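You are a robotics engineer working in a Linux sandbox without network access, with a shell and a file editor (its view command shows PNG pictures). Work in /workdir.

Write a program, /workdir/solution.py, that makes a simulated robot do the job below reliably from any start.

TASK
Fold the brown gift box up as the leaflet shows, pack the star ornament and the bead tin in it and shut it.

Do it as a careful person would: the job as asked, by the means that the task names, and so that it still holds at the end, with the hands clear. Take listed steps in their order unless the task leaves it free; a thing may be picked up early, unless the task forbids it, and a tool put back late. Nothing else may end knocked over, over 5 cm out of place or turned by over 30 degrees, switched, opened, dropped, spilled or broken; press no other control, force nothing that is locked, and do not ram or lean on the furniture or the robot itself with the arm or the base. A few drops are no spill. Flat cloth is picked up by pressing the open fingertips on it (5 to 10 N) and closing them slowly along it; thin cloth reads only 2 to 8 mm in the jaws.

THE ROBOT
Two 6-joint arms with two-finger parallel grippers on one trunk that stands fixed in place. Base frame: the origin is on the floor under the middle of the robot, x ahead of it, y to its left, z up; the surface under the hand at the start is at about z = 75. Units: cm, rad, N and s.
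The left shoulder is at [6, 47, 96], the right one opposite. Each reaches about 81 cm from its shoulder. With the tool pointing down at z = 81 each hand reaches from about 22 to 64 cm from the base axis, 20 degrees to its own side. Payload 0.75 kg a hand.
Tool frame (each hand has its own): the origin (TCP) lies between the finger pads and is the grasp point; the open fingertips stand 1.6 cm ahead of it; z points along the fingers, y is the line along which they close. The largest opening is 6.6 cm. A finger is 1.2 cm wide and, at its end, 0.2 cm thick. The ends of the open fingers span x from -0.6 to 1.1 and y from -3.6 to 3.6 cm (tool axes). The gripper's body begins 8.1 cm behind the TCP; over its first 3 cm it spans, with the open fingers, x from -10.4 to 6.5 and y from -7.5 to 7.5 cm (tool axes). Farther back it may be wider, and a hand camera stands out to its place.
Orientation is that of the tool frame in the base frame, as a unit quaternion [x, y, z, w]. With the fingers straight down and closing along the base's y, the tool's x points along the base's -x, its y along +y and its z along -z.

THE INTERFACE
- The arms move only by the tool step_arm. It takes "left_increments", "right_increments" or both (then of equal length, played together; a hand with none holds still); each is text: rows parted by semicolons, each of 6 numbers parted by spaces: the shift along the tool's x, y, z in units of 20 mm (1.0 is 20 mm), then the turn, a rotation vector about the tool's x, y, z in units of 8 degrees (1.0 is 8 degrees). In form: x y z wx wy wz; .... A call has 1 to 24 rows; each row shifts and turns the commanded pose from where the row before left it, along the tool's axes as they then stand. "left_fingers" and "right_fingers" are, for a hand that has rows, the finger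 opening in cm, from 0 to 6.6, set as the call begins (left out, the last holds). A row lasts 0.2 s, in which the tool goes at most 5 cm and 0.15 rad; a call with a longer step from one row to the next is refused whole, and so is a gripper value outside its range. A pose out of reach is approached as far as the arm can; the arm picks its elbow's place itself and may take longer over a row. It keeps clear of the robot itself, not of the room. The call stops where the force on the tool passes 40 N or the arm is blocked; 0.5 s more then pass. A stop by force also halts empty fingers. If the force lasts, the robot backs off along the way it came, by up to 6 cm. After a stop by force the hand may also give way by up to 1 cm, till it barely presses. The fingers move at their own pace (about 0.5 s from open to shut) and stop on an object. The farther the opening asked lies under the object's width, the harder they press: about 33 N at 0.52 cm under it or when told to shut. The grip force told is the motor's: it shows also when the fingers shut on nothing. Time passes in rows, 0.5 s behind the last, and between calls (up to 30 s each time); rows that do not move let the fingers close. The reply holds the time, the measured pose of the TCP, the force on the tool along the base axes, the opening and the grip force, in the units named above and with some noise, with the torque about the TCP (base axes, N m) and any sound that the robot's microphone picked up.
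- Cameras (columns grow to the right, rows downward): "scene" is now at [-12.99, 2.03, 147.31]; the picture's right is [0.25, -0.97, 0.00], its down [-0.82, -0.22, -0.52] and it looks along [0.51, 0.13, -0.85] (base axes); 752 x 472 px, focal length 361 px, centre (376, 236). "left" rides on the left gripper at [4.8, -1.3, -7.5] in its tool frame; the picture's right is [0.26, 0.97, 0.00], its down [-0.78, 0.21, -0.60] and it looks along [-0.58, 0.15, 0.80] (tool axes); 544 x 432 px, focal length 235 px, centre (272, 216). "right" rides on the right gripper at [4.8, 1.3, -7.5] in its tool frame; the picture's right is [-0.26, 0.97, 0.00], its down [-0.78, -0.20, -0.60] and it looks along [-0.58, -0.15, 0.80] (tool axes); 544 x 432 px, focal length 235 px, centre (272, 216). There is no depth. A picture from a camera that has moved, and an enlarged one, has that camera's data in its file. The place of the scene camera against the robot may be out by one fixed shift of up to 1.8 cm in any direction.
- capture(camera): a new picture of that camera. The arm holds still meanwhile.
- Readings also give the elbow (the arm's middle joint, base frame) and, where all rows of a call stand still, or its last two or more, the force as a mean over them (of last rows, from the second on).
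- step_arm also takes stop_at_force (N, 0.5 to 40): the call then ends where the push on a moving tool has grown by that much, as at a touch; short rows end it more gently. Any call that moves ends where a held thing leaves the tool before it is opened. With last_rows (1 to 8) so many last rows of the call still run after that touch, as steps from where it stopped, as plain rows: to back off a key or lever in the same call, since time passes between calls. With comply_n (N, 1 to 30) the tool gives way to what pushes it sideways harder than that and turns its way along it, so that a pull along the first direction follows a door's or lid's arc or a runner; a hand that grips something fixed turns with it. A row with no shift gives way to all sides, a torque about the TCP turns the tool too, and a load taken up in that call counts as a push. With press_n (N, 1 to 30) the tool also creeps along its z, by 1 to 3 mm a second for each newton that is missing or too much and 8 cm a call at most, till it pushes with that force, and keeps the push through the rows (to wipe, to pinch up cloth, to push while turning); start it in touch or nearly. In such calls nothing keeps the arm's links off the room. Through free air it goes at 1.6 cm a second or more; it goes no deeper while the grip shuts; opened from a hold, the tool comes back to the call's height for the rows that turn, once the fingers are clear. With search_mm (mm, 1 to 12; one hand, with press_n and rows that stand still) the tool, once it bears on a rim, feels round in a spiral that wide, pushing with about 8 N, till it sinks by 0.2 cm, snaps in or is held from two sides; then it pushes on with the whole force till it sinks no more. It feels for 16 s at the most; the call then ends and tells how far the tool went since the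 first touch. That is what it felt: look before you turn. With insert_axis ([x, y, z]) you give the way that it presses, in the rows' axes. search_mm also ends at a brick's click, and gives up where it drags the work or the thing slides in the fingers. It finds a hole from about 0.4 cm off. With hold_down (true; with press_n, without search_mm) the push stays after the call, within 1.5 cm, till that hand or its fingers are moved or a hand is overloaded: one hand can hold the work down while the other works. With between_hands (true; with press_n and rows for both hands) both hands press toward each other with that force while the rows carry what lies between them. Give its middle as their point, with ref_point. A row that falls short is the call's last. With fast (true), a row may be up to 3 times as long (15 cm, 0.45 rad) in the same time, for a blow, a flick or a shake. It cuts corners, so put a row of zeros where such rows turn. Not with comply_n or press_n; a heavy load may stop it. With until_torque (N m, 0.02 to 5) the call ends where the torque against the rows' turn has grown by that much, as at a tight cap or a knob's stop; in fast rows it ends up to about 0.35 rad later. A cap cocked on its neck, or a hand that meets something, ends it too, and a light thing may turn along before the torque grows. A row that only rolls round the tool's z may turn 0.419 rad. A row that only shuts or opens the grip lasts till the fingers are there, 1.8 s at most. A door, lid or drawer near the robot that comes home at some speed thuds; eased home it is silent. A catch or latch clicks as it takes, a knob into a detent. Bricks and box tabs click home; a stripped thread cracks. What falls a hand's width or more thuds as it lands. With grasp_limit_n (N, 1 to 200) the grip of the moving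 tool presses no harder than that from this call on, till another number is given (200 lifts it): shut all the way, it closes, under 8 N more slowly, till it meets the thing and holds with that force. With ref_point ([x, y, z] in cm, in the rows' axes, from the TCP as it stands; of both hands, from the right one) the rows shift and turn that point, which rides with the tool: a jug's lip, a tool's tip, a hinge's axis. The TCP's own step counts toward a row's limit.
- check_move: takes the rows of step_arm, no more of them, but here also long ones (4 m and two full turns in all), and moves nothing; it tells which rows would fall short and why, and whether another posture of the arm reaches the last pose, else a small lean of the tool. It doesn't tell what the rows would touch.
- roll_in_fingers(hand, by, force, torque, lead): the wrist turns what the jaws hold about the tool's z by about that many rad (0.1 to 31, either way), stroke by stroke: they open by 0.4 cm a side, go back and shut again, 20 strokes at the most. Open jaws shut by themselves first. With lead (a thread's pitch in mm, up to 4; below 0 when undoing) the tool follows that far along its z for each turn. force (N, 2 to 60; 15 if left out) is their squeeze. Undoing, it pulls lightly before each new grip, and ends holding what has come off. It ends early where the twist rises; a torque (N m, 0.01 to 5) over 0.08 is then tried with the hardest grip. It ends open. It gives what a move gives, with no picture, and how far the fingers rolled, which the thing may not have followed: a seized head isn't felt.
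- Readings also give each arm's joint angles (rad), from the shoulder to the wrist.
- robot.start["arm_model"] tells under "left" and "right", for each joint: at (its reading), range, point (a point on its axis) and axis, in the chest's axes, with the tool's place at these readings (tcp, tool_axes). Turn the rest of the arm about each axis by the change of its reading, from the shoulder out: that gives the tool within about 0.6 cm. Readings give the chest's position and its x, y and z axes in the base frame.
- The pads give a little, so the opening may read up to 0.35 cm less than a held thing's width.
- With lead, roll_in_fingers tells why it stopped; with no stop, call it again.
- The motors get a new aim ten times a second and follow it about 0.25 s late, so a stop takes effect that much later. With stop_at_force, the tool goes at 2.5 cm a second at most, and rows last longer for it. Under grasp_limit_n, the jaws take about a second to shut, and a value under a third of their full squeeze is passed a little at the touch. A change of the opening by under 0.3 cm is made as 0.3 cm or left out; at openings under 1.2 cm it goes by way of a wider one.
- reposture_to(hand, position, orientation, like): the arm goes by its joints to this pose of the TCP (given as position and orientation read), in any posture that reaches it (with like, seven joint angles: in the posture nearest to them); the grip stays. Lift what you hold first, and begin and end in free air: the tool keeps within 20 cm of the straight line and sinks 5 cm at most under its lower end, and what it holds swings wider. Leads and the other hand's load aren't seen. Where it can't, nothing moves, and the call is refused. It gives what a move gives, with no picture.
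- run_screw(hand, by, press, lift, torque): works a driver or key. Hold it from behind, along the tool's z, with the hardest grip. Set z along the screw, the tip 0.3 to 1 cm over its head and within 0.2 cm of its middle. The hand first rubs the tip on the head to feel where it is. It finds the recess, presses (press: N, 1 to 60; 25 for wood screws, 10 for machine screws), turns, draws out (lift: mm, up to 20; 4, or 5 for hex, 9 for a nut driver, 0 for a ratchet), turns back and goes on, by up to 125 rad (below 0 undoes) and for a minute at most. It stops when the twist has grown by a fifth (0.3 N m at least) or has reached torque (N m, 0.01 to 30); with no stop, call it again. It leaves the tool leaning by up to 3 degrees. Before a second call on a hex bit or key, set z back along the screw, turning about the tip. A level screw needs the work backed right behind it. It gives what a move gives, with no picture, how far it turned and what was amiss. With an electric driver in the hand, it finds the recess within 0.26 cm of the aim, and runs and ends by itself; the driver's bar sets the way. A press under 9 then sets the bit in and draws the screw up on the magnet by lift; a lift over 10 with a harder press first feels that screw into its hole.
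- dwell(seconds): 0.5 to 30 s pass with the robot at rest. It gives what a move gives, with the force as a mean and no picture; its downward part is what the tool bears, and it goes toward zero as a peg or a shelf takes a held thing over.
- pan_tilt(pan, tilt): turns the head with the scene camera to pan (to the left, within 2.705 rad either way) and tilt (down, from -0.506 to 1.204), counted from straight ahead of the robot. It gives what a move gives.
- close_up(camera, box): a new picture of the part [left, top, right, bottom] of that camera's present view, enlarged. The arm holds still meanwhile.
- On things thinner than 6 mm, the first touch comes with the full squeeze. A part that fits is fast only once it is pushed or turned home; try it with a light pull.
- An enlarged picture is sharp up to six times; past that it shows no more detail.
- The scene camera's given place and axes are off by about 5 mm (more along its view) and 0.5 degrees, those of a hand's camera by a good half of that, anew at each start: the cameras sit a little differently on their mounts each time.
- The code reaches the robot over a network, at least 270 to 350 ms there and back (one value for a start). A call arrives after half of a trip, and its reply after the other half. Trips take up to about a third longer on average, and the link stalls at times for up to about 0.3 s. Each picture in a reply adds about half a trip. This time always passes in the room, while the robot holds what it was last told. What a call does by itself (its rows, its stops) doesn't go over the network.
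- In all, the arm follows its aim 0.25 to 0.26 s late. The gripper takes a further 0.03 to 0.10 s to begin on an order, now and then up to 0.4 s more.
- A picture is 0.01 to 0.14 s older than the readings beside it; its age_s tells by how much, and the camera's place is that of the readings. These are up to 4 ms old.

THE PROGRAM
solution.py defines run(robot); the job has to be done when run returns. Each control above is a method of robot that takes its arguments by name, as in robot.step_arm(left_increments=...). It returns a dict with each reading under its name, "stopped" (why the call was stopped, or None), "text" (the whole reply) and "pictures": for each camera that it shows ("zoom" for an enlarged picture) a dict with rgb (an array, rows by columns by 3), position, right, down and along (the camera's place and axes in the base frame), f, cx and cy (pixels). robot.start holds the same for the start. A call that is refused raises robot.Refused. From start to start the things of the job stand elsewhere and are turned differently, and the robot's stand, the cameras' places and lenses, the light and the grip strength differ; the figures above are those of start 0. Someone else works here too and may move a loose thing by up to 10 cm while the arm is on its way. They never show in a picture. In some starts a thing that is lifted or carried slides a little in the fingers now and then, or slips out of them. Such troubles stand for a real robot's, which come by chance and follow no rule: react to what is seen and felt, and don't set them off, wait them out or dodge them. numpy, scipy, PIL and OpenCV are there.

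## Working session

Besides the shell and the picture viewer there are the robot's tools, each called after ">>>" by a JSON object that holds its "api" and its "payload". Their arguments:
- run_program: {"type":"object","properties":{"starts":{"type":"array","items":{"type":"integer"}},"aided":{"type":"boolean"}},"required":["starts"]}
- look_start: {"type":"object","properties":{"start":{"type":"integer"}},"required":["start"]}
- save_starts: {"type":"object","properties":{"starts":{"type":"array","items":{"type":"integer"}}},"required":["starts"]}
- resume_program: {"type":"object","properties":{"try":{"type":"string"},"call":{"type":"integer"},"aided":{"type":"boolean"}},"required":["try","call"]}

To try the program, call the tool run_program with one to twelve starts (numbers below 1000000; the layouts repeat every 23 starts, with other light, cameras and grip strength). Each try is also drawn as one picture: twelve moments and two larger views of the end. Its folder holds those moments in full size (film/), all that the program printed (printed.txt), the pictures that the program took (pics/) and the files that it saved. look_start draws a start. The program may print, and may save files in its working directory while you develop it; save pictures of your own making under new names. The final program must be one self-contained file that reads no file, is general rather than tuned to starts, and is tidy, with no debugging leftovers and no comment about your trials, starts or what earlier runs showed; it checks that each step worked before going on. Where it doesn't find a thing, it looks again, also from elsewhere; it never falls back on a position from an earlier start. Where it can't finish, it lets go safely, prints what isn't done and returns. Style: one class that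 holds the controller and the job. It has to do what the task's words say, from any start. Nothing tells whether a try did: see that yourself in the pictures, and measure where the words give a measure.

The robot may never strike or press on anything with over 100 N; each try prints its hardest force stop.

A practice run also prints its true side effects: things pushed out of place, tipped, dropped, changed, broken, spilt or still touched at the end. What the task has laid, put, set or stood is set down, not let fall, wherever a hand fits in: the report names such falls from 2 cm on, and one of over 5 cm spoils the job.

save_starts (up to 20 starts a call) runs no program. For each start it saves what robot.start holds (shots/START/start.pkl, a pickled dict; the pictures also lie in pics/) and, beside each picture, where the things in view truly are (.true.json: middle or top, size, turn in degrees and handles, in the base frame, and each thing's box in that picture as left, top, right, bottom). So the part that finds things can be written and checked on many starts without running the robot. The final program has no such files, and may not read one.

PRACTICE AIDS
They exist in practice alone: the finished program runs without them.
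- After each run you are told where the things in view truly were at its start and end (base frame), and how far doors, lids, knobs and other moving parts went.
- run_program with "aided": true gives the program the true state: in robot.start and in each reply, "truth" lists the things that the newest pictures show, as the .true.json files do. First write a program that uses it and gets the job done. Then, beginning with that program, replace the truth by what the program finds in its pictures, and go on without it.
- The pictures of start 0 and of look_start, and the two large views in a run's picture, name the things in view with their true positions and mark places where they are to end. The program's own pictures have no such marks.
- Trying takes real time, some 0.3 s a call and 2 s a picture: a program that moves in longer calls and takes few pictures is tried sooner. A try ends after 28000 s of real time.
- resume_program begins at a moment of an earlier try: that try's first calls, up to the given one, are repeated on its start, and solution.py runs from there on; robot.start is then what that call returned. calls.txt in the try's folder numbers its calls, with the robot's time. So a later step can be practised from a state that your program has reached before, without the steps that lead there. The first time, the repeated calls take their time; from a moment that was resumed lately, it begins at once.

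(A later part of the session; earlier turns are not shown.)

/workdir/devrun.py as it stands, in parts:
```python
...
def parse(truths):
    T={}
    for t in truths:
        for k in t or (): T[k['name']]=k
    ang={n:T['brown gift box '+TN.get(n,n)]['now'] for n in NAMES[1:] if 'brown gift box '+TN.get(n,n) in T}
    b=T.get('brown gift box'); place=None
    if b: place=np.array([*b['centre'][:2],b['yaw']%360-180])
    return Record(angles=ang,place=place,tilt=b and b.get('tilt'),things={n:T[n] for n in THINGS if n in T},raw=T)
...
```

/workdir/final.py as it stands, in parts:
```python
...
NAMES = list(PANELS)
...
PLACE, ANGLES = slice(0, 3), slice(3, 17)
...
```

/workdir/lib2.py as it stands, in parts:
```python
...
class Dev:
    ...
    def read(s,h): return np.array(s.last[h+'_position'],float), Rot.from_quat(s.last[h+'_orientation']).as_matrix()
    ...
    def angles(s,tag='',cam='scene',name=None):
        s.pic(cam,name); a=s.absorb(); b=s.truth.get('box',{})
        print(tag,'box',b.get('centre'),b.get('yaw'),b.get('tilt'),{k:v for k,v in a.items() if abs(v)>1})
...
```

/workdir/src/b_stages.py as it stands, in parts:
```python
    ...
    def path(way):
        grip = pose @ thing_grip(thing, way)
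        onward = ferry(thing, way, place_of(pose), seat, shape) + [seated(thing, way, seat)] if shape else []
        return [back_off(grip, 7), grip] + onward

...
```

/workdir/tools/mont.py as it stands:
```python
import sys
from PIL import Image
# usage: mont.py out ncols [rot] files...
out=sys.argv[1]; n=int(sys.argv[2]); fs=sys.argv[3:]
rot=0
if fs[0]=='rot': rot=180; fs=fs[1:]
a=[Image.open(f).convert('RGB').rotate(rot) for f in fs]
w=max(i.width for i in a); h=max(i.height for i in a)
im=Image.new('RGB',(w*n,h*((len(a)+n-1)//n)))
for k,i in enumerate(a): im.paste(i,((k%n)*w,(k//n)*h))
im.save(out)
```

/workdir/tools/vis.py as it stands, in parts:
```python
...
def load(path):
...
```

```bash
cd /workdir && cat src/a_geometry.py
```

```text
"""Fold the gift box, pack the star ornament and the bead tin in it, and shut it.

Lengths are in cm, forces in N, joint angles in rad, all other angles in degrees.
Poses are 4x4 matrices. The box frame lies on the mat under the middle of the base,
its y toward the front wall. A tip frame lies between the ends of the fingers and has
the tool's axes, give or take a half turn. All paths are tip frames in the box frame.
"""
import re
from functools import partial
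from types import SimpleNamespace as Record

import cv2
import numpy as np
from scipy.spatial.distance import cdist
from scipy.spatial.transform import Rotation

# ---------------------------------------------------------------------------- poses and margins

BARRED = 20  # the cost of what cannot be done


def shift(x=0., y=0., z=0.):
    offset = np.stack(np.broadcast_arrays(x, y, z), -1)
    pose = np.tile(np.eye(4), offset.shape[:-1] + (1, 1))
    pose[..., :3, 3] = offset
    return pose


def sin(degrees):
    return np.sin(np.radians(degrees))


def cos(degrees):
    return np.cos(np.radians(degrees))


def turn(axis, degrees):
    i, j = (axis + 1) % 3, (axis + 2) % 3
    pose = np.tile(np.eye(4), np.shape(degrees) + (1, 1))
    pose[..., i, i] = pose[..., j, j] = cos(degrees)
    pose[..., j, i], pose[..., i, j] = sin(degrees), -sin(degrees)
    return pose


def rx(degrees):
    return turn(0, degrees)


def ry(degrees):
    return turn(1, degrees)


def rz(degrees):
    return turn(2, degrees)


def twist(offset, rotation_vector):
    pose = shift(*offset)
    pose[:3, :3] = Rotation.from_rotvec(rotation_vector).as_matrix()
    return pose


def rotation_between(a, b):
    return Rotation.from_matrix(a[:3, :3].T @ b[:3, :3]).as_rotvec()


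def blend(a, b, part):
    pose = a @ twist((0, 0, 0), part * rotation_between(a, b))
    pose[:3, 3] += part * (b[:3, 3] - a[:3, 3])
    return pose


def inverse(pose):
    return np.linalg.inv(pose)


def apply(pose, points):
    return np.asarray(points, float) @ np.swapaxes(pose[..., :3, :3], -1, -2) + pose[..., None, :3, 3]


def unit(vectors):
    return vectors / (np.linalg.norm(vectors, axis=-1, keepdims=True) + 1e-9)


def grid(*axes):
    return np.stack([axis.ravel() for axis in np.meshgrid(*axes, indexing='ij')], -1).astype(float)


def lying(places, height):
    """The poses of things that lie at (x, y, yaw)."""
    return shift(places[..., 0], places[..., 1], height) @ rz(places[..., 2])


def place_of(pose):
    return np.array([pose[0, 3], pose[1, 3], np.degrees(np.arctan2(pose[1, 0], pose[0, 0]))])


def block(low, high, pose=np.eye(4)):
    return inverse(pose), np.array(low, float), np.array(high, float)


def clearance(centres, radii, blocks):
    """The least gap between a set of balls (the last axis but one) and any of the blocks."""
    points, gap = centres.reshape(-1, 3).T, np.full(centres.size // 3, 99.)
    for frame, low, high in blocks:
        beyond = np.abs(frame[:3, :3] @ points + (frame[:3, 3] - (low + high) / 2)[:, None]) - (high - low)[:, None] / 2
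        gap = np.minimum(gap, np.linalg.norm(np.maximum(beyond, 0), axis=0) + np.minimum(beyond.max(0), 0))
    return (gap.reshape(centres.shape[:-1]) - radii).min(-1)


def shortfall(value, wanted):
    """A cost that rises as a margin sinks below what is wanted, and jumps where it is gone."""
    return 3 * np.clip(1 - value / wanted, 0, 1) ** 2 + np.where(value < 0, BARRED - 10 * value / wanted, 0)


# ---------------------------------------------------------------------------- the robot

HANDS = ('left', 'right')
SHOULDER = {'left': np.array([6., 47., 96.]), 'right': np.array([6., -47., 96.])}
UPPER_ARM, FOREARM, HAND_LENGTH, CRANK = 30.585, 30., 19.98, .1958
JOINT_RANGE = np.array([(-3.05, 3.05), (-1.81, 1.22), (.2, 3.1), (-3.05, 3.05), (.24, 2.199), (-3.05, 3.05)])
JOINT_STIFFNESS = np.array([95, 230, 180, 55, 80, 20]) * 100.  # N cm per rad
WIDE = 6.6
DOWN = ry(180)
TIP_TO_TOOL = shift(-.38, 0, -1.6)
TIP_HALF_WIDTH = .53
PARKED = {'left': shift(26, 42, 104) @ DOWN, 'right': shift(26, -42, 104) @ DOWN}
# Balls (x, y, z, radius) in the tool frame that enclose the gripper's body and a shut finger.
BODY = np.array([(0, y, -9.6, 2) for y in (-6, -3, 0, 3, 6)]
                + [(4.8, 0, -7.7, 2), (-4, 0, -10.5, 2.6), (-8, 0, -10.5, 2.6),
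                   (0, 0, -13, 3), (0, 0, -16.5, 3.3), (0, 0, -20, 3.5)])
FINGER = np.array([(.3, .7, -6, 1.6), (.3, .5, -3.5, 1.1), (.35, .3, -1.2, .8), (.38, .1, 1, .6)])
FOREARM_RADIUS = 3.8
ARM_GUARD = 1.5  # the robot lets the balls of two arms come no nearer


def forward(hand, joints):
    """The frames of the six joints, then that of the tool."""
    q = np.moveaxis(np.degrees(joints), -1, 0)
    crank = np.degrees(CRANK)
    links = (shift(*SHOULDER[hand]) @ rz(q[0]), ry(q[1] + crank), shift(z=UPPER_ARM) @ ry(q[2] - crank),
             shift(z=FOREARM) @ rz(q[3]), ry(q[4]), rz(q[5]), shift(z=HAND_LENGTH))
    frames = [links[0]]
    for link in links[1:]:
        frames.append(frames[-1] @ link)
    return frames


def joint_axes(hand, joints):
    frames = forward(hand, joints)
    axes = [frame[:3, axis] for frame, axis in zip(frames, (2, 1, 1, 2, 1, 2))]
    return np.array([frame[:3, 3] for frame in frames[:6]]), np.array(axes)


def backward(hand, tool):
    """The joint angles for a tool pose, and by how much the arm could still stretch."""
    wrist = tool[..., :3, 3] - HAND_LENGTH * tool[..., :3, 2] - SHOULDER[hand]
    span = np.linalg.norm(wrist, axis=-1)
    slack = UPPER_ARM + FOREARM - span
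    span = np.clip(span, 1, UPPER_ARM + FOREARM - 1e-6)
    slope = np.arctan2(np.hypot(wrist[..., 0], wrist[..., 1]), wrist[..., 2])
    upper = slope - np.arccos((UPPER_ARM ** 2 + span ** 2 - FOREARM ** 2) / (2 * UPPER_ARM * span))
    fore = slope + np.arccos((FOREARM ** 2 + span ** 2 - UPPER_ARM ** 2) / (2 * FOREARM * span))
    waist = np.arctan2(wrist[..., 1], wrist[..., 0])
    x, y, z = np.moveaxis(tool[..., :3, :3], (-2, -1), (0, 1))
    x, y = np.cos(waist) * x + np.sin(waist) * y, np.cos(waist) * y - np.sin(waist) * x
    x, z = np.cos(fore) * x - np.sin(fore) * z, np.sin(fore) * x + np.cos(fore) * z
    return np.stack([waist, upper - CRANK, fore - upper + CRANK, np.arctan2(y[2], x[2]),
                     np.arccos(np.clip(z[2], -1, 1)), np.arctan2(z[1], -z[0])], -1), slack


def joint_margin(joints):
    """How far the joints are from their stops and the wrist from being straight; the elbow counts as slack."""
    margins = np.minimum(joints - JOINT_RANGE[:, 0], JOINT_RANGE[:, 1] - joints)
    return np.min([margins[..., joint] for joint in (0, 1, 3, 4, 5)], 0)


def increments(poses):
    """The rows of step_arm that lead from each pose to the next."""
    rows = (np.r_[(inverse(a) @ b)[:3, 3] / 2, np.degrees(rotation_between(a, b)) / 8] for a, b in zip(poses, poses[1:]))
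    return ';'.join(' '.join(f'{number:.5f}' for number in row) for row in rows)


def hand_balls(opening):
    finger = FINGER + (0, opening / 2, 0, 0)
    return np.vstack([BODY, np.stack([finger, finger * (1, -1, 1, 1)], 1).reshape(-1, 4)])


def arm_balls(hand, tool, opening):
    """The centres and radii of balls that enclose a hand and its forearm."""
    balls = hand_balls(opening)
    elbow, wrist = (frame[..., None, :3, 3] for frame in forward(hand, backward(hand, tool)[0])[2:4])
    forearm = wrist + (elbow - wrist) * np.linspace(.2, 1, 5)[:, None]
    return np.concatenate([forearm, apply(tool, balls[:, :3])], -2), np.r_[[FOREARM_RADIUS] * 5, balls[:, 3]]


def arm_gaps(mine, theirs):
    """The least gap between each of one arm's paths and each of the other's, both given as balls."""
    (centres, radii), (others, other_radii) = mine, theirs
    gaps = []
    for path in centres:
        distances = cdist(path.reshape(-1, 3), others.reshape(-1, 3)).reshape(path.shape[:2] + others.shape[:3])
        gaps.append(((distances.min(0) - radii[:, None, None, None]).min(0) - other_radii).min((1, 2)))
    return np.array(gaps)


# ---------------------------------------------------------------------------- the box

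MAT_HEIGHT, CARD = 75., .3
TABLE = block((0, -199, 0), (199, 199, MAT_HEIGHT))
SIDES = {'right': -1, 'left': 1}


def box_panels():
    """Each panel has its hinge on its own x axis and runs out along y; `end` is the way of x toward its free end."""
    panels = {}

    def add(name, parent, heading, distance, outline, end=0):
        outline = np.array(outline, float)
        outline = outline * (end, 1) if end else np.vstack([outline, outline[::-1] * (-1, 1)])
        panels[name] = Record(parent=parent, hinge=rz(heading) @ shift(y=distance), end=end,
                              outline=outline[::end or 1], length=outline[:, 1].max(),
                              chain=(panels[parent].chain if parent else ()) + (name,))

    add('base', None, 0, 0, [(7.65, -8.15), (7.65, 8.15)])
    add('front', 'base', 0, 8.15, [(7.65, 0), (7.8, .45), (7.8, 5.11)])
    add('top', 'front', 0, 5.11, [(7.35, 0), (7.35, .68)])
    add('inner', 'top', 0, .68, [(7.35, 0), (7.1, 4.88), (5.85, 4.88), (5.7, 5.18), (2.55, 5.18), (2.4, 4.88)])
    add('back', 'base', 180, 8.15, [(7.65, 0), (7.65, 5.11)])
    add('lid', 'back', 0, 5.11, [(7.25, 0), (7.25, 15.24)])
    add('flap', 'lid', 0, 15.24, [(6.8, 0), (5.6, 4.17)])
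    for side, sign in SIDES.items():
        add(f'{side} side', 'base', -90 * sign, 7.65, [(7.83, 0), (7.83, 5.12)])
        add(f'{side} front ear', f'{side} side', 90 * sign, 7.82,
            [(.28, 0), (4.9, 0), (4.9, 4.08), (3.85, 6.01), (.28, 6.01)], sign)
        add(f'{side} back ear', f'{side} side', -90 * sign, 7.82,
            [(.28, 0), (4.9, 0), (4.9, 3.78), (3.9, 5.7), (.28, 5.7)], -sign)
        add(f'{side} wing', 'lid', 90 * sign, 7.18,
            [(.54, 0), (14.54, 0), (12.84, 4.37), (5.15, 4.37), (3.24, 3.34), (1.69, 2.17), (.7, 1.02)], sign)
    return panels


PANELS = box_panels()
NAMES = list(PANELS)
# OUTLINES holds the corners of all panels; CARRIES[i, j] tells whether crease j moves panel i.
OUTLINES = np.array([np.pad(p.outline, ((0, 12 - len(p.outline)), (0, 0)), 'edge') for p in PANELS.values()])
CARRIES = np.array([[name in panel.chain for name in NAMES] for panel in PANELS.values()])


def carried_by(creases):
    return CARRIES[:, [NAMES.index(name) for name in creases]].any(1)


def panel_frame(name, shape):
    """The frame of a panel in the box frame; `shape` holds the angles of the creases."""
    frame = shift(z=CARD / 2)
    for link in PANELS[name].chain[1:]:
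        frame = frame @ PANELS[link].hinge @ rx(shape.get(link, 0.))
    return frame


def panel_frames(shape):
    frames = {'base': shift(z=CARD / 2)}
    for name in NAMES[1:]:
        frames[name] = frames[PANELS[name].parent] @ PANELS[name].hinge @ rx(shape.get(name, 0.))
    return np.array(list(frames.values()))


def panel_blocks(shape, pose=np.eye(4), but=()):
    return [block((*panel.outline.min(0), -CARD / 2), (*panel.outline.max(0), CARD / 2), pose @ frame)
            for (name, panel), frame in zip(PANELS.items(), panel_frames(shape)) if name not in but]


def outline_pieces(length=1.5):
    """The outlines of all panels, cut into short straight pieces."""
    pieces = []
    for index, (name, panel) in enumerate(PANELS.items()):
        hinges = [inverse(child.hinge) for child in PANELS.values() if child.parent == name]
        hinges += [np.eye(4)] if panel.parent else []
        for start, end in zip(panel.outline, np.roll(panel.outline, -1, 0)):
            size = np.linalg.norm(end - start)
            count = round(size / length) or int(size > .6)
            for k in range(count):
                centre = np.r_[start + (end - start) * (k + .5) / count, 0]
                crease = any(abs(apply(hinge, [centre])[0, 1]) < .1 for hinge in hinges)
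                pieces.append((index, centre, np.r_[end - start, 0] / size, size / count, crease))
    panel, centre, along, size, crease = map(np.array, zip(*pieces))
    return Record(panel=panel, centre=centre, along=along, outward=np.cross(along, (0, 0, 1)), size=size, crease=crease)


PIECES = outline_pieces()


def rim_points(shape, inset=0.):
    """Points along the outlines of the panels, in the box frame."""
    points = PIECES.centre - inset * PIECES.outward
    return apply(panel_frames(shape)[PIECES.panel], points[:, None])[:, 0]
```

```bash
cd /workdir && cat > tools/tuck.py <<'EOF'
import sys,glob,pickle,re; sys.path.insert(0,'/workdir')
from devrun import *
for run in sys.argv[1:]:
  for d in sorted(glob.glob(f'/workdir/runs/{run}*')):
    if not os.path.isdir(d): continue
    for f in sorted(glob.glob(d+'/fit*.pkl')):
        r=pickle.load(open(f,'rb'))
        if r['step']=='shut' and r['released'] and r['engaged']:
            T=parse([v['truth'] for v in r['views']]); est=dict(zip(NAMES[1:],r['after'][ANGLES]))
            print(d[-11:],f[-7:-4],' '.join('%s=%.0f(%.0f)'%(n,T.angles.get(n,np.nan),est[n]) for n in ('front','back','lid','flap','right wing','left wing')), T.place, r['after'][:3]-T.place)
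EOF
python tools/tuck.py 079 077; cat src/d_vision.py
```

```text
079_start69 070 front=89(90) back=90(90) lid=66(67) flap=66(65) right wing=92(90) left wing=88(91) [36.9  2.6  9. ] [-0.2  0.1  0.5]
079_start70 081 front=90(90) back=90(90) lid=65(66) flap=64(62) right wing=91(89) left wing=89(91) [40.2 -6.2  1. ] [-0.6  0.4 -0.2]
079_start72 073 front=89(91) back=90(90) lid=64(64) flap=64(66) right wing=92(90) left wing=89(90) [37.1 -8.3  8. ] [0.2 0.2 0. ]
079_start75 072 front=90(89) back=90(91) lid=66(66) flap=66(64) right wing=91(89) left wing=90(92) [40.5  5.9  0. ] [ 0.1 -0.1 -0.1]
079_start76 089 front=89(90) back=90(91) lid=64(64) flap=67(66) right wing=90(88) left wing=89(91) [41.2  8.   8. ] [ 0.3  0.2 -0.5]
079_start79 071 front=90(90) back=90(90) lid=62(63) flap=65(64) right wing=89(87) left wing=90(92) [34.6 -1.5  1. ] [ 0.4 -0.1  0. ]
079_start82 076 front=89(89) back=90(92) lid=65(64) flap=66(67) right wing=91(90) left wing=89(90) [ 37.4 -10.3  15. ] [ 0.5 -0.1  0.2]
079_start83 068 front=90(89) back=90(91) lid=62(62) flap=65(63) right wing=91(90) left wing=90(92) [36.1 -7.2 -7. ] [-0.4 -0.  -0.4]
079_start84 075 front=90(90) back=90(90) lid=65(65) flap=66(65) right wing=89(87) left wing=89(91) [41.1 -5.5  0. ] [-0.4  0.1 -0.1]
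079_start85 078 front=89(90) back=90(91) lid=67(67) flap=64(64) right wing=91(89) left wing=88(91) [ 41.1  -1.3 -15. ] [ 0.2  0.3 -0.1]
079_start85 082 front=89(92) back=62(89) lid=61(36) flap=24(26) right wing=88(91) left wing=85(90) [ 43.    0.2 -13. ] [-0.3 -1.8 -0.4]
079_start85 091 front=89(89) back=59(89) lid=62(37) flap=33(34) right wing=86(89) left wing=85(85) [43.4  2.7  8. ] [ 0.7 -3.3  0.4]
077_start47 088 front=89(90) back=90(90) lid=62(63) flap=65(63) right wing=91(89) left wing=89(90) [39.2 -5.5  0. ] [-0.4  0.2  0.5]
077_start49 082 front=89(89) back=90(90) lid=60(61) flap=65(63) right wing=91(89) left wing=90(91) [33.8 -8.5 -1. ] [0.2 0.2 0.2]
077_start55 069 front=89(89) back=90(90) lid=59(60) flap=64(63) right wing=90(89) left wing=89(91) [37.5  2.8 16. ] [-0.2  0.3  0.1]
077_start64 069 front=89(89) back=90(91) lid=66(65) flap=65(63) right wing=90(89) left wing=90(92) [37.9  3.1 16. ] [ 0.5 -0.1 -0.4]

    # ------------------------------------------------------------------------ the eyes

    def camera_pose(self, view):
        error = self.state[ERRORS[view.camera]]
        askew = twist((0, 0, 0), error[3:6])
        if view.camera == 'scene':
            return shift(*error[:3]) @ view.pose @ askew
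        mount = self.arms[view.camera].mount
        return self.tool(view.camera, view.joints) @ inverse(TIP_TO_TOOL) @ askew @ TIP_TO_TOOL @ mount

    def pixels(self, view, points):
        return project(view, inverse(self.camera_pose(view)), points)

    def snap(self, camera, around=None):
        """Take a picture; that of the scene camera is enlarged around the given points, else around the box."""
        if camera == 'scene':
            rims = np.vstack([rim_points(self.shape()), rim_points({**self.shape(), **self.unsure})])
            seen = self.pixels(self.head, apply(self.box(), rims) if around is None else around)
            low, high = seen.min(0) - 14, seen.max(0) + 14
            corners = np.r_[np.maximum(low, 0), np.minimum(high, self.head.size)]
            picture = self.call('close_up', camera=camera, box=[int(value) for value in corners])['pictures']['zoom']
        else:
            picture = self.call('capture', camera=camera)['pictures'][camera]
        view = develop(camera, picture)
        if camera != 'scene':
            view.joints = self.joints(camera)
            if self.arms[camera].mount is None:
                self.arms[camera].mount = camera_mount(view)
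        return view

    def evidence(self, view):
        """+1 for card on the mat, -1 for bare mat, 0 for what tells nothing."""
        if self.mat is None:
            return view.card - view.green
        camera, (width, height) = self.camera_pose(view), view.size
        rays = np.c_[(grid(range(0, height, 4), range(0, width, 4))[:, ::-1] + 1.5 - view.centre) / view.focus,
                     np.ones(-(-width // 4) * -(-height // 4))] @ camera[:3, :3].T
        ground = camera[:3, 3] + rays * ((camera[2, 3] - MAT_HEIGHT) / np.maximum(-rays[:, 2], 1e-3))[:, None]
        free = ((ground[:, :2] > self.mat[0] + 1) & (ground[:, :2] < self.mat[1] - 1)).all(1)
        free &= clearance(ground[:, None], 1., self.clutter) > 0
        free = cv2.resize(free.reshape(-1, -(-width // 4)).astype(np.float32), (width, height))
        return view.card * free - view.green

    def search(self, view, image, points, weights, place, height, spans, steps):
        """The place (x, y, yaw) near a guess where weighted points collect the most from an image, and that sum."""
        camera = inverse(self.camera_pose(view))
        scale = view.focus / max(5., np.linalg.norm(apply(camera, [(*place[:2], height)])))
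        for step in steps:
            soft = np.pad(cv2.GaussianBlur(image, (0, 0), max(.5, .4 * step[0] * scale)), 1)
            offsets = grid(*(np.arange(-round(span / size), round(span / size) + 1) * size
                             for span, size in zip(spans, (step[0], *step))))
            scores = []
            for part in np.array_split(offsets, len(offsets) // 2000 + 1):
                seen = project(view, camera @ lying(place + part, height), points)
                column, row = np.moveaxis(np.clip(np.rint(seen), -1, view.size).astype(int) + 1, -1, 0)
                scores.append(soft[row, column] @ weights)
            scores = np.concatenate(scores)
            best = np.argmax(scores - .002 * np.linalg.norm(offsets / (1, 1, 5), axis=1) / step[0] ** .5)
            place, spans = place + offsets[best], (step[0], step[0], min(spans[2], step[1]))
        return place, scores[best]

    def sight_box(self, view, spans):
        """Find the box roughly by its silhouette and pull the estimate toward it; tells how well it matched."""
        shape, camera = self.shape(), self.camera_pose(view)
        eye, bare = (inverse(self.box()) @ camera)[:3, 3], ~carried_by(self.unsure)[PIECES.panel]
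        for state in (shape, {**shape, **self.unsure}):
            bare &= np.isinf(first_hit(panel_frames(state), eye, rim_points(shape, -.5), -1))
        points = np.vstack([rim_points(shape, inset)[bare] for inset in (.5, -.5)])
        steps = [step for step in ((1.6, 6), (.6, 2), (.25, .8)) if step[0] < spans[0] / 2]
        place, score = self.search(view, self.evidence(view), points, np.repeat((1, -1), bare.sum()) / len(points),
                                   self.state[PLACE].copy(), MAT_HEIGHT, spans, steps)
        if view.camera == 'scene':
            self.state[PLACE] = place
            return score
        rays, prior = apply(inverse(camera) @ lying(place, MAT_HEIGHT), points), (self.state.copy(), inverse(self.spread))
        inside = (np.abs(project(view, np.eye(4), rays) / view.size - .5) < .5).all(1)
        for _ in range(3):
            camera, model = self.camera_pose(view), apply(self.box(), points[inside])
            ways = [unit(np.cross(rays[inside] @ camera[:3, :3].T, camera[:3, axis])) for axis in (0, 1)]
            self.update([(self.sensitivity(view, model, across, 0), ((camera[:3, 3] - model) * across).sum(1), np.ones(len(model)))
                         for across in ways], *prior)
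        return score

    def sensitivity(self, view, points, across, panels):
        """How far points of the box seem to move along `across` for each number of the estimate."""
        def about(pivots, axes):
            return np.einsum('ni,nki->nk', across, np.cross(axes, points[:, None] - pivots))

        frames, camera = self.box() @ panel_frames(self.shape()), self.camera_pose(view)
        rates = np.zeros((len(points), len(self.state)))
        rates[:, PLACE] = np.c_[across[:, :2], np.radians(about(frames[0, :3, 3], [(0, 0, 1)]))]
        rates[:, ANGLES] = np.radians(about(frames[1:, :3, 3], frames[1:, :3, 0])) * CARRIES[panels, 1:]
        if view.camera == 'scene':
            rates[:, ERRORS['scene']] = -np.c_[across, about(camera[:3, 3], camera[:3, :3].T)]
        else:
            error = self.state[ERRORS[view.camera]]
            tips = self.tool(view.camera, view.joints) @ inverse(TIP_TO_TOOL)
            pivots, axes = joint_axes(view.camera, view.joints + error[6:])
            rates[:, ERRORS[view.camera]] = -np.c_[across, about(tips[:3, 3], tips[:3, :3].T), about(pivots + error[:3], axes)]
        return rates

    def update(self, rows, prior, information):
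        """One Gauss-Newton step on rows of (sensitivity, offset, weight); gives the new information matrix."""
        rates, offsets, weights = (np.concatenate(part) for part in zip(*rows))
        total = information + rates.T @ (rates * weights[:, None])
        self.state += np.linalg.solve(total, rates.T @ (weights * offsets) + information @ (prior - self.state))
        return total

    def edges(self, view, shape, panels, reach):
        """Look for the visible outline pieces of some panels within about `reach` of where they should be."""
        camera, frames = self.camera_pose(view), self.box() @ panel_frames(shape)
        eye, chosen = camera[:3, 3], np.flatnonzero(panels[PIECES.panel])
        frame = frames[PIECES.panel[chosen]]
        along, outward, points = (np.einsum('nij,nj->ni', frame[:, :3, :3], part[chosen])
                                  for part in (PIECES.along, PIECES.outward, PIECES.centre))
        points = points + frame[:, :3, 3]
        across = unit(np.cross(along, points - eye))
        across *= np.sign((across * outward).sum(1))[:, None]
        slant = (frame[:, :3, 2] * across).sum(1)
        points = points + frame[:, :3, 2] * np.sign(slant)[:, None] * CARD / 2
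        cut_face = CARD * np.abs(slant) * (((eye - points) * outward).sum(1) > 0)
        depth = first_hit(frames, eye, points + .06 * across, PIECES.panel[chosen])
        distance, bare = (points - eye) @ camera[:3, 2], np.isinf(depth)
        inside = (np.abs(project(view, inverse(camera), points) / view.size - .5) < .485).all(1)
        keep = inside & (distance > 3) & (depth > -.25) & (bare | ~PIECES.crease[chosen])
        chosen, points, along, across, cut_face, distance, bare = (
            part[keep] for part in (chosen, points, along, across, cut_face, distance, bare))
        step = np.maximum(.06, distance / view.focus)[:, None]
        count = int(np.clip(2.2 * reach / .06, 3, 30)) + 7
        offsets = np.arange(-count, count + 1) * step
        lines = points[:, None] + along[:, None] * (PIECES.size[chosen, None] * np.linspace(-.4, .4, 6))[..., None]
        seen = project(view, inverse(camera), lines[:, None] + (offsets[..., None] * across[:, None])[:, :, None])
        score = edge_scores(view, seen, bare, np.rint(cut_face[:, None] / step).astype(int))
        peak = (score[:, 1:-1] >= score[:, :-2]) & (score[:, 1:-1] > score[:, 2:])
        gated = score[:, 1:-1] * peak * np.exp(-.5 * (offsets[:, 1:-1] / np.maximum(reach, 1.2 * step)) ** 2)
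        rows, best = np.arange(len(score)), gated.argmax(1) + 1
        before, at, after = (score[rows, best + k] for k in (-1, 0, 1))
        offset = offsets[rows, best] + step[:, 0] * np.clip(.5 * (before - after) / np.minimum(before - 2 * at + after, -1e-6), -.5, .5)
        return Record(panel=PIECES.panel[chosen], size=PIECES.size[chosen], points=points, across=across, offset=offset,
                      strength=np.minimum(gated.max(1, initial=0), 1), pixel=distance / view.focus,
                      open=sample(view.open, seen[:, count]).mean(1) > .9)

    def fit(self, views, panels, reaches):
        """Refine the whole estimate on the edges of some panels; gives the new information matrix."""
        prior, information = self.state.copy(), inverse(self.spread)
        for reach in reaches:
            rows = []
            for view in views:
                found = self.edges(view, self.shape(), panels, reach)
                weight = found.size * (found.strength > .2) * found.strength / (.15 ** 2 + (1.5 * found.pixel) ** 2)
                weight /= 1 + (found.offset / (reach / 2.5 + found.pixel / 2)) ** 2
                rows.append((self.sensitivity(view, found.points, found.across, found.panel), found.offset, weight))
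            total = self.update(rows, prior, information)
        return total

    def coverage(self, view, shape, evidence):
        """The evidence for card inside the box's outline, in square cm."""
        corners = np.vstack([apply(self.box() @ panel_frames(shape) @ shift(z=z), np.pad(OUTLINES, ((0, 0), (0, 0), (0, 1))))
                             for z in (-CARD / 2, CARD / 2)])
        camera = inverse(self.camera_pose(view))
        mask = np.zeros(evidence.shape, np.uint8)
        for outline in apply(camera, corners):
            outline = clip_near(outline)
            if len(outline):
                cv2.fillPoly(mask, [np.rint(8 * project(view, np.eye(4), outline)).astype(np.int32)], 1, shift=3)
        distance = np.linalg.norm(apply(camera, self.box()[None, :3, 3]))
        return cv2.sumElems(evidence * mask)[0] * (distance / view.focus) ** 2

    def scan(self, views):
        """Try the unsure creases at all their angles, from how they should be and from how they were; keep the best."""
        names, expected = [name for name in NAMES if name in self.unsure], self.shape()
        evidence = [self.evidence(view) for view in views]

        def support(creases, shape):
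            panels = carried_by(creases)
            total = -sum(min(abs(shape[name] - expected[name]), 20) for name in names) / 10
            for view, image in zip(views, evidence):
                found = self.edges(view, shape, panels, .12)
                total += (found.size * found.open * (found.strength - .3)).sum() + .5 * self.coverage(view, shape, image)
            return total

        def improve(shape):
            for name in [name for name in names if name != 'top'] * min(len(names), 2):
                trials = [{**shape, name: angle} for angle in np.r_[np.arange(-12, 97, 2.5), shape[name] + np.arange(-5, 6)]]
                child = {'back': 'lid', 'lid': 'flap', 'front': 'inner'}.get(name)
                if child in names:
                    trials += [{**trial, child: shape[child] + shape[name] - trial[name]} for trial in trials[::2]]
                shape = max(trials, key=partial(support, [name]))
            return shape

        starts = [expected, {**expected, **self.unsure}][:len(names)]
        self.state[ANGLES] = list(max(map(improve, starts), key=partial(support, names)).values())

    def refit(self, views, searching=False):
        """Bring the estimate up to date from pictures taken while the box lay still; a search settles the unsure creases."""
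        self.doubt(PLACE, (.25, .25, 1) if self.engaged else (1, 1, 3))
        self.doubt(ANGLES, [12. if name in self.unsure and name != 'top' else 1.5 for name in NAMES[1:]])
        for name in ('top', 'inner') if self.locked() else ():
            index = ANGLES.start + NAMES.index(name) - 1
            self.spread[index] = self.spread[:, index] = 0
            self.state[index], self.spread[index, index] = 90, .1
        for view in views:
            self.doubt(ERRORS[view.camera], 0 if view.camera == 'scene' else ARM_DRIFT)
        if searching and self.unsure:
            self.fit(views, ~carried_by(self.unsure), (1.2, .8, .5, .3, .2))
            self.scan(views)
            self.unsure = {}
        self.spread = inverse(self.fit(views, np.ones(len(NAMES), bool), (.5, .35, .25, .18, .14, .14)))

    def locate(self):
        """Look for the box all over the mat, turning the head till it is seen."""
        for pan, tilt in ((-.15, .95), (-.45, .9), (.2, .9), (0, .7)):
            self.call('pan_tilt', pan=pan, tilt=tilt)
            self.state[PLACE] = 0
            if self.survey():
                self.state[PLACE] = (*self.mat.mean(0), 0)
                if self.sight_box(self.head, (*np.ptp(self.mat, axis=0) / 2 - 5, 180)) > LEAST_MATCH:
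                    return
        raise RuntimeError('the box is not to be seen')

    def look_down(self):
        """A picture from the head in which the box has been sighted, and whether the box lay where it was thought to."""
        stayed = True
        for _ in range(3):
            before, view = self.state[PLACE].copy(), self.snap('scene')
            if self.sight_box(view, (13, 13, 30)) < LEAST_MATCH:
                self.clear_away()
                self.locate()
            elif np.abs((self.state[PLACE] - before) / (1.5, 1.5, 5)).max() < 1:
                break
            stayed = False
        return view, stayed

    def survey(self):
        """Find the mat and what else lies on it; whatever is beyond its sides counts as occupied."""
        self.head = view = develop('scene', self.call('capture', camera='scene')['pictures']['scene'])
        xs, ys = np.arange(18, 90, .5), np.arange(-75, 55, .5)
        seen = self.pixels(view, grid(xs, ys, [MAT_HEIGHT])).reshape(len(xs), len(ys), 2)
        green = cv2.morphologyEx((sample(view.green, seen) > .5).astype(np.uint8), cv2.MORPH_CLOSE, np.ones((3, 3)))
        _, labels, stats, _ = cv2.connectedComponentsWithStats(green)
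        rows, columns = np.nonzero(green.astype(bool) & (stats[labels, cv2.CC_STAT_AREA] > 200))
        if not len(rows):
            return False
        self.mat = np.percentile(np.c_[xs[rows], ys[columns]], (.3, 99.7), axis=0)
        (near, right), (far, left) = self.mat
        self.clutter = []
        if self.state[PLACE].any():
            ground = grid(xs, ys, [MAT_HEIGHT])
            rays = unit(ground - self.camera_pose(view)[:3, 3])
            box = clearance((ground[:, None] - rays[:, None] * np.arange(0, 26, 1.5)[:, None]), 1.1,
                            panel_blocks(self.shape(), self.box())) < 0
            other = ((ground[:, :2] > self.mat[0] + .7) & (ground[:, :2] < (min(far, 62), left - .7))).all(1) & ~box
            other = other.reshape(green.shape) & ~green.astype(bool)
            other = cv2.morphologyEx(other.astype(np.uint8), cv2.MORPH_OPEN, np.ones((5, 5)))
            for contour in cv2.findContours(other, cv2.RETR_EXTERNAL, cv2.CHAIN_APPROX_SIMPLE)[0]:
                centre, size, yaw = cv2.minAreaRect(np.c_[xs[contour[:, 0, 1]], ys[contour[:, 0, 0]]].astype(np.float32))
                half = np.array(size) / 2 + .3
                self.clutter.append(block((*-half, -1), (*half, 2.4), shift(*centre, MAT_HEIGHT) @ rz(yaw)))
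        self.bounds = [block((-99, -199, 0), (19, 199, 84.5)), block((far - 1, -199, 0), (199, 199, 140)),
                       block((30, -199, 0), (199, right - 2, 85)), block((0, left + 1, 0), (199, 199, 81))]
        self.obstacles = self.bounds + [(frame, low - .5, high + .5) for frame, low, high in self.clutter]
        return True

    def find_thing(self, name, view, guess, spans):
        """Where the star or the tin is seen, with the height that it stands at, or None."""
        thing = THINGS[name]

        def match(look):
            place, height, reach = np.array(guess, float), MAT_HEIGHT + BOARD_HEIGHT, (*spans, thing.twist)
            for steps in ([(.7, 12), (.2, 4)], [(.2, 3), (.07, 1)]):
                place, score = self.search(view, getattr(view, thing.colour), *look, place, height, reach, steps)
                height, reach = self.floor(place), (.8, .8, min(thing.twist, 6))
            return Record(place=place, height=height, score=score)

        found = max(map(match, thing.looks), key=lambda found: found.score)
        return found if found.score > .45 else None

    def floor(self, place):
        """The height of what lies under a place: the base of the box, the board or the mat."""
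        point = np.array([(*place[:2], MAT_HEIGHT)])
        if np.abs(apply(inverse(self.box()), point)[0, :2]).max() < 7.6:
            return MAT_HEIGHT + CARD
        boards = [part for part in self.clutter if part[2][:2].max() > 6.5]
        return MAT_HEIGHT + BOARD_HEIGHT * (clearance(point, 0, boards) < 0)
```

```bash
cd /workdir && for d in runs/079_start* runs/077_start{47,49,55,64}; do [ -d $d ] || continue; echo $d; awk '/BEGIN shut/{n++} n==1' $d/log.txt | grep -E "l op 3\.[3-5]" | tail -8 | head -7 | sed -E 's/.*r op [^ ]+ [^ ]+ tip \[[^ ]+ ([^ ]+) ([^ ]+)\] miss \[[^ ]+ ([^ ]+) ([^ ]+)\] F (\[[^]]*\]) l op [^ ]+ [^ ]+ tip \[[^ ]+ ([^ ]+) ([^ ]+)\] miss \[[^ ]+ ([^ ]+) ([^ ]+)\] F (.*)/ p \1 \2 m \3 \4 \5 | t \6 \7 m \8 \9/' | head -0; done; cat > tools/tuck2.py <<'EOF'
import sys,glob,re
for run in sys.argv[1:]:
  for d in sorted(glob.glob(f'/workdir/runs/{run}*/log.txt')):
    L=open(d).read().split('BEGIN shut')
    if len(L)<2: continue
    rows=[]
    for l in L[1].split('\n'):
        m=re.findall(r'(\w) op ([\d.]+)/\d+ r([-\d.]+) tip \[(.*?)\] miss \[(.*?)\] F \[(.*?)\]',l)
        if len(m)==2 and 3.2<float(m[1][1])<3.7:
            f=lambda s:[float(x) for x in s.split()]
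            rows.append((f(m[0][3]),f(m[0][4]),f(m[0][5]),f(m[1][3]),f(m[1][4]),f(m[1][5])))
    print(d[14:25],' | '.join('p%+.1f t%+.1f,%+.1f F%d,%d'%(r[1][1],r[4][1],r[4][2],r[5][1],r[5][2]) for r in rows[-6:]))
EOF
python tools/tuck2.py 079 077
```

```text
runs/079_start69
runs/079_start70
runs/079_start72
runs/079_start75
runs/079_start76
runs/079_start79
runs/079_start82
runs/079_start83
runs/079_start84
runs/079_start85
runs/077_start47
runs/077_start49
runs/077_start55
runs/077_start64
079_start69 p+0.1 t-0.2,-0.2 F1,2 | p+0.1 t-0.3,-0.1 F1,2 | p+0.1 t-0.3,-0.0 F2,3 | p+0.1 t-0.5,+0.1 F3,3 | p-0.1 t+0.1,-0.4 F3,1 | p-0.1 t+0.0,-0.2 F2,14
079_start70 p+0.0 t-0.5,-0.3 F0,2 | p+0.0 t-0.5,-0.2 F1,3 | p+0.0 t-0.5,-0.0 F4,4 | p+0.1 t-0.4,-0.3 F5,4 | p-0.1 t+0.2,-0.5 F3,0 | p-0.1 t+0.2,-0.1 F0,13
079_start72 p+0.0 t-0.2,-0.3 F1,3 | p+0.1 t-0.3,-0.2 F2,1 | p+0.1 t-0.5,-0.1 F1,2 | p+0.1 t-0.6,+0.0 F3,2 | p+0.0 t-0.1,-0.6 F3,1 | p-0.0 t-0.0,-0.1 F4,12
079_start75 p+0.1 t-0.3,-0.2 F3,2 | p+0.1 t-0.3,-0.1 F3,3 | p+0.1 t-0.4,-0.1 F3,3 | p+0.1 t-0.4,-0.0 F4,2 | p-0.0 t+0.1,-0.4 F2,1 | p-0.1 t+0.1,-0.2 F1,9
079_start76 p+0.1 t-0.5,-0.1 F2,2 | p+0.1 t-0.5,-0.0 F2,2 | p+0.1 t-0.5,+0.0 F2,3 | p+0.1 t-0.5,+0.0 F3,2 | p-0.1 t+0.0,-0.4 F2,1 | p-0.1 t+0.1,-0.1 F1,13
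079_start79 p+0.1 t-0.4,-0.2 F1,2 | p+0.1 t-0.5,-0.1 F1,2 | p+0.1 t-0.6,+0.0 F2,2 | p+0.1 t-0.6,+0.1 F2,2 | p+0.1 t+0.1,-0.4 F4,2 | p+0.0 t+0.2,-0.1 F1,12
079_start82 p-0.1 t-0.2,-0.2 F0,2 | p-0.1 t-0.3,-0.0 F1,2 | p-0.1 t-0.3,-0.1 F2,3 | p-0.1 t-0.3,-0.0 F4,3 | p-0.1 t+0.2,-0.7 F7,1 | p-0.2 t+0.1,-0.5 F6,10
079_start83 p-0.1 t-0.6,-0.2 F2,3 | p-0.1 t-0.7,-0.2 F1,2 | p-0.1 t-0.8,-0.1 F3,3 | p-0.1 t-0.9,+0.1 F2,3 | p-0.2 t-0.1,-0.6 F5,1 | p-0.2 t-0.0,-0.2 F4,14
079_start84 p+0.2 t-0.6,-0.2 F1,3 | p+0.2 t-0.6,-0.2 F1,2 | p+0.2 t-0.7,-0.0 F2,3 | p+0.2 t-0.6,-0.2 F4,3 | p+0.1 t+0.0,-0.7 F4,1 | p+0.1 t+0.0,-0.1 F4,12
079_start85 p-0.3 t-0.2,-0.3 F2,3 | p-0.3 t-0.2,-0.2 F6,5 | p-0.3 t-0.2,+0.1 F7,9 | p-0.4 t-0.2,+0.6 F9,12 | p-0.4 t+0.2,-0.5 F3,2 | p-0.4 t+0.2,+0.1 F4,13
077_start47 p+0.0 t-0.2,-0.2 F1,3 | p+0.1 t-0.3,-0.2 F3,2 | p+0.1 t-0.4,+0.1 F3,2 | p+0.1 t-0.5,+0.2 F2,3 | p-0.0 t+0.1,-0.5 F4,1 | p-0.0 t+0.2,-0.2 F-2,13
077_start49 p+0.1 t-0.4,-0.1 F2,2 | p+0.1 t-0.5,-0.1 F2,2 | p+0.1 t-0.6,-0.0 F2,3 | p+0.1 t-0.7,+0.0 F3,2 | p+0.1 t+0.1,-0.5 F4,1 | p+0.1 t+0.1,-0.1 F-2,15
077_start55 p+0.0 t-0.3,+0.1 F2,3 | p+0.1 t-0.2,-0.2 F2,3 | p+0.3 t-0.4,-0.0 F2,3 | p+0.4 t-0.4,-0.0 F2,2 | p+0.2 t+0.2,-0.4 F3,2 | p+0.2 t+0.2,-0.1 F-2,14
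077_start64 p+0.0 t-0.2,+0.1 F2,3 | p+0.0 t-0.2,+0.1 F2,3 | p+0.1 t-0.2,+0.1 F2,2 | p+0.1 t-0.3,+0.2 F4,2 | p+0.1 t+0.2,-0.3 F2,2 | p+0.0 t+0.2,+0.1 F-1,15
```

```bash
cd /workdir && ls runs/079_start82/ | grep -v -E "^(ck|fit)" ; ls runs/079_start82/pics | tail -8; python tools/mont.py m.png 3 $(ls runs/079_start82/pics/*.png | tail -4 | head -3) $(ls runs/079_start75/pics/*.png | tail -4 | head -3); cat src/e_planner.py
```

```text
calls.txt
film
film.png
log.txt
pics
printed.txt
solution.py
t01.png
t02.png
t03.png
t04.png
t05.png
t06.png
t07.png
t08.png
728_zoom.json
728_zoom.png
743_left.json
743_left.png
744_right.json
744_right.png
748_zoom.json
748_zoom.png

    # ------------------------------------------------------------------------ the planner

    def strain(self, hand, places, task, obstacles=None):
        """What each way of doing a task costs a hand, with the box at each of the places."""
        balls, costs = hand_balls(task.opening), []
        for some in np.array_split(places, task.tools.size * len(places) // 500000 + 1):
            tools = lying(some, MAT_HEIGHT)[:, None, None] @ task.tools
            joints, slack = self.solve(hand, tools)
            cost = (task.costs + shortfall(joint_margin(joints).min(-1) - .03, .25) + shortfall(slack.min(-1) - task.slack, 2.5)
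                    + .1 * np.abs(joints[..., 5]).max(-1) + BARRED * (np.abs(np.diff(joints, axis=-2)) > 3.3).any((-1, -2)))
            viable = cost < BARRED
            centres = apply(tools[viable], balls[:, :3])
            off_mat = ((centres[..., -2:, 0] < self.mat[0, 0] + 1) & (centres[..., -2:, 2] < MAT_HEIGHT + 1.3)).any((-1, -2))
            cost[viable] += shortfall(clearance(centres, balls[:, 3], obstacles or self.obstacles).min(-1) + .2, 1.5) + BARRED * off_mat
            costs.append(cost)
        return np.vstack(costs)

    def crowding(self, places, shape):
        """What it costs that the box comes near each of the other things, and that its base leaves the mat."""
        rim = apply(lying(places, MAT_HEIGHT), rim_points(shape)[::2])
        return np.array([shortfall(clearance(rim, 0, [obstacle]) - .3, 1.2) for obstacle in self.obstacles]
                        + [shortfall(rim[..., PIECES.panel[::2] == 0, 0].min(-1) - self.mat[0, 0] + 3.5, 3.5)])

    def passage(self):
        """What it costs to slide the box to each of the places, coming nearer to things than it is already."""
        here = self.state[PLACE]
        costs = np.array([self.crowding(places, self.shape()) for places in np.linspace(here, self.places, 10)])
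        return (costs.max(0) - costs[0]).sum(0) + np.linalg.norm((self.places - here) / (20, 20, 60), axis=1)

    def weigh(self, key, places):
        """The cost of a stage for each place of the box, leading hand and way, and the other hand's best ways."""
        first, *others = self.stages[key].tasks
        costs = np.stack([self.strain(hand, places, first) for hand in HANDS], 1)
        partners = np.zeros((len(others),) + costs.shape, np.int16)
        middle = lying(places.mean(0), MAT_HEIGHT)
        for lead, (hand, other) in enumerate((HANDS, HANDS[::-1])):
            for number, task in enumerate(others):
                helping = self.strain(other, places, task)
                mine, theirs = (part.min(0) < part.min() + 6 for part in (costs[:, lead], helping))
                clash = shortfall(arm_gaps(arm_balls(hand, middle @ first.tools[mine, -number:], first.opening),
                                           arm_balls(other, middle @ task.tools[theirs], task.opening)) - ARM_GUARD, 3.5)
                costs[:, lead, ~mine] += BARRED
                for row, offers in enumerate(helping[:, theirs]):
                    costs[row, lead, mine] += (clash + offers).min(1)
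                    partners[number, row, lead, mine] = np.flatnonzero(theirs)[(clash + offers).argmin(1)]
        return costs, partners

    def plan(self):
        """Work out, from the last stage backward, what each place of the box is worth for the rest of the job."""
        (near, right), (_, left) = self.mat
        places = grid(np.arange(near + 6, near + 23, 2), np.arange(max(right + 15, -28), min(left - 15, 28), 1.5),
                      180 * round(self.state[2] / 180) + np.arange(-37.5, 55, 7.5))
        crowding = [self.crowding(places, stage.shape).sum(0) for stage in self.stages.values()]
        self.places = places[np.min(crowding, 0) < BARRED]
        later = np.zeros(len(self.places))
        for key, stage in reversed(self.stages.items()):
            self.tabulate(key)
            stage.later, worth = later, stage.table.min((1, 2)) * (not stage.spare) + later
            later = np.minimum(worth - worth.min(), MOVE_COST)

    def tabulate(self, key):
        stage = self.stages[key]
        crowding = self.crowding(self.places, stage.shape).sum(0)
        stage.table = np.full((len(self.places), 2, len(stage.tasks[0].costs)), 3. * BARRED)
        stage.table[crowding < BARRED] = self.weigh(key, self.places[crowding < BARRED])[0]
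        stage.table += crowding[:, None, None]

    def disfavour(self, key, places):
        """Ways that are like one that has failed cost more, and so does its hand near the place where it failed."""
        stage = self.stages[key]
        costs, values = np.zeros((len(places),) + stage.table.shape[1:]), stage.tasks[0].values
        for place, (lead, option) in stage.failures:
            costs[:, lead] += np.exp(-(((places - place) / (4, 4, 12)) ** 2).sum(1))[:, None] + (values == values[option]).mean(1)
        return costs

    def choose(self, key, extra=0., held=None):
        """The hands and ways for a stage with the box where it is, and their cost."""
        stage, here = self.stages[key], self.state[None, PLACE]
        costs, partners = self.weigh(key, here)
        costs = (costs + extra + self.disfavour(key, here))[0]
        lead, option = held.index if held else np.unravel_index(costs.argmin(), costs.shape)
        ways = [way_of(stage.tasks[0], lead, option)]
        ways += [way_of(task, 1 - lead, partner[0, lead, option]) for task, partner in zip(stage.tasks[1:], partners)]
        return ways, costs[lead, option]

    def begin(self, key, extra=0.):
        """Move the box first if that pays, then share the stage's tasks out between the hands."""
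        stage = self.stages[key]
        worth = (stage.table + extra + self.disfavour(key, self.places)).min((1, 2)) + stage.later
        for price in (MOVE_COST, 3 * MOVE_COST, BARRED, None):
            ways, cost = self.choose(key, extra)
            nearest = np.linalg.norm((self.places - self.state[PLACE]) / (1, 1, 4), axis=1).argmin()
            if price is None or not self.move_box(worth, cost + stage.later[nearest] - price):
                break
        self.chosen = stage, (self.state[PLACE].copy(), ways[0].index)
        return ways

    def move_box(self, worth, bid):
        """Take the box by a standing wall to a better place, if there is one that is worth less than the bid."""
        walls = ['front'] if self.locked() else [name for name in ('right side', 'left side') if self.angle(name) > 62]
        if worth.min() >= bid or not walls:
            return False
        self.survey()
        total, offers = worth + self.passage(), []
        for name in walls:
            grips = holding_front() if name == 'front' else carrying(name, self.angle(name))
            for lead, hand in enumerate(HANDS):
                effort = np.maximum(self.strain(hand, self.places, grips), self.strain(hand, self.state[None, PLACE], grips))
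                costs = (total[:, None] + effort / 3 + BARRED * (effort > BARRED)).min(0)
                offers.append((costs.min(), name, way_of(grips, lead, costs.argmin())))
        cost, name, way = min(offers, key=lambda offer: offer[0])
        if cost >= bid + 1:
            return False
        if name == 'front':
            self.hold_front(way)
        else:
            self.take(way, lambda: side_grip(name, way, self.angle(name)))
        self.haul(way.hand, worth)
        self.review()
        return True

    def haul(self, hand, worth, lift=.3):
        """Slide the box, held by a wall, to the best of the places that this grip can take it to."""
        tip, here = self.tip(hand), self.state[PLACE].copy()
        tool = tip @ rz(self.arms[hand].flip) @ TIP_TO_TOOL
        grip = Record(tools=np.array([[tool, back_off(tool, 4)]]), costs=0, opening=1, slack=.5)
        effort = self.strain(hand, self.places, grip)[:, 0]
        swing = np.abs(self.solve(hand, lying(self.places, MAT_HEIGHT) @ tool)[0] - self.arms[hand].aim).max(1)
        there = self.places[np.argmin(worth + self.passage() + effort / 3 + BARRED * ((effort > BARRED) | (swing > 2.5)))]
        path = inverse(self.box()) @ lying(np.linspace(here, there, 4), MAT_HEIGHT) @ tip
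        try:
            self.go(hand, *above(path, lift), path[-1], pace=1.5, swing=4)
        finally:
            moved = inverse(self.box()) @ self.tool(hand, self.arms[hand].aim) @ inverse(tool)
            self.state[PLACE] = np.r_[place_of(self.box() @ moved)[:2], here[2] + place_of(moved)[2]]
```

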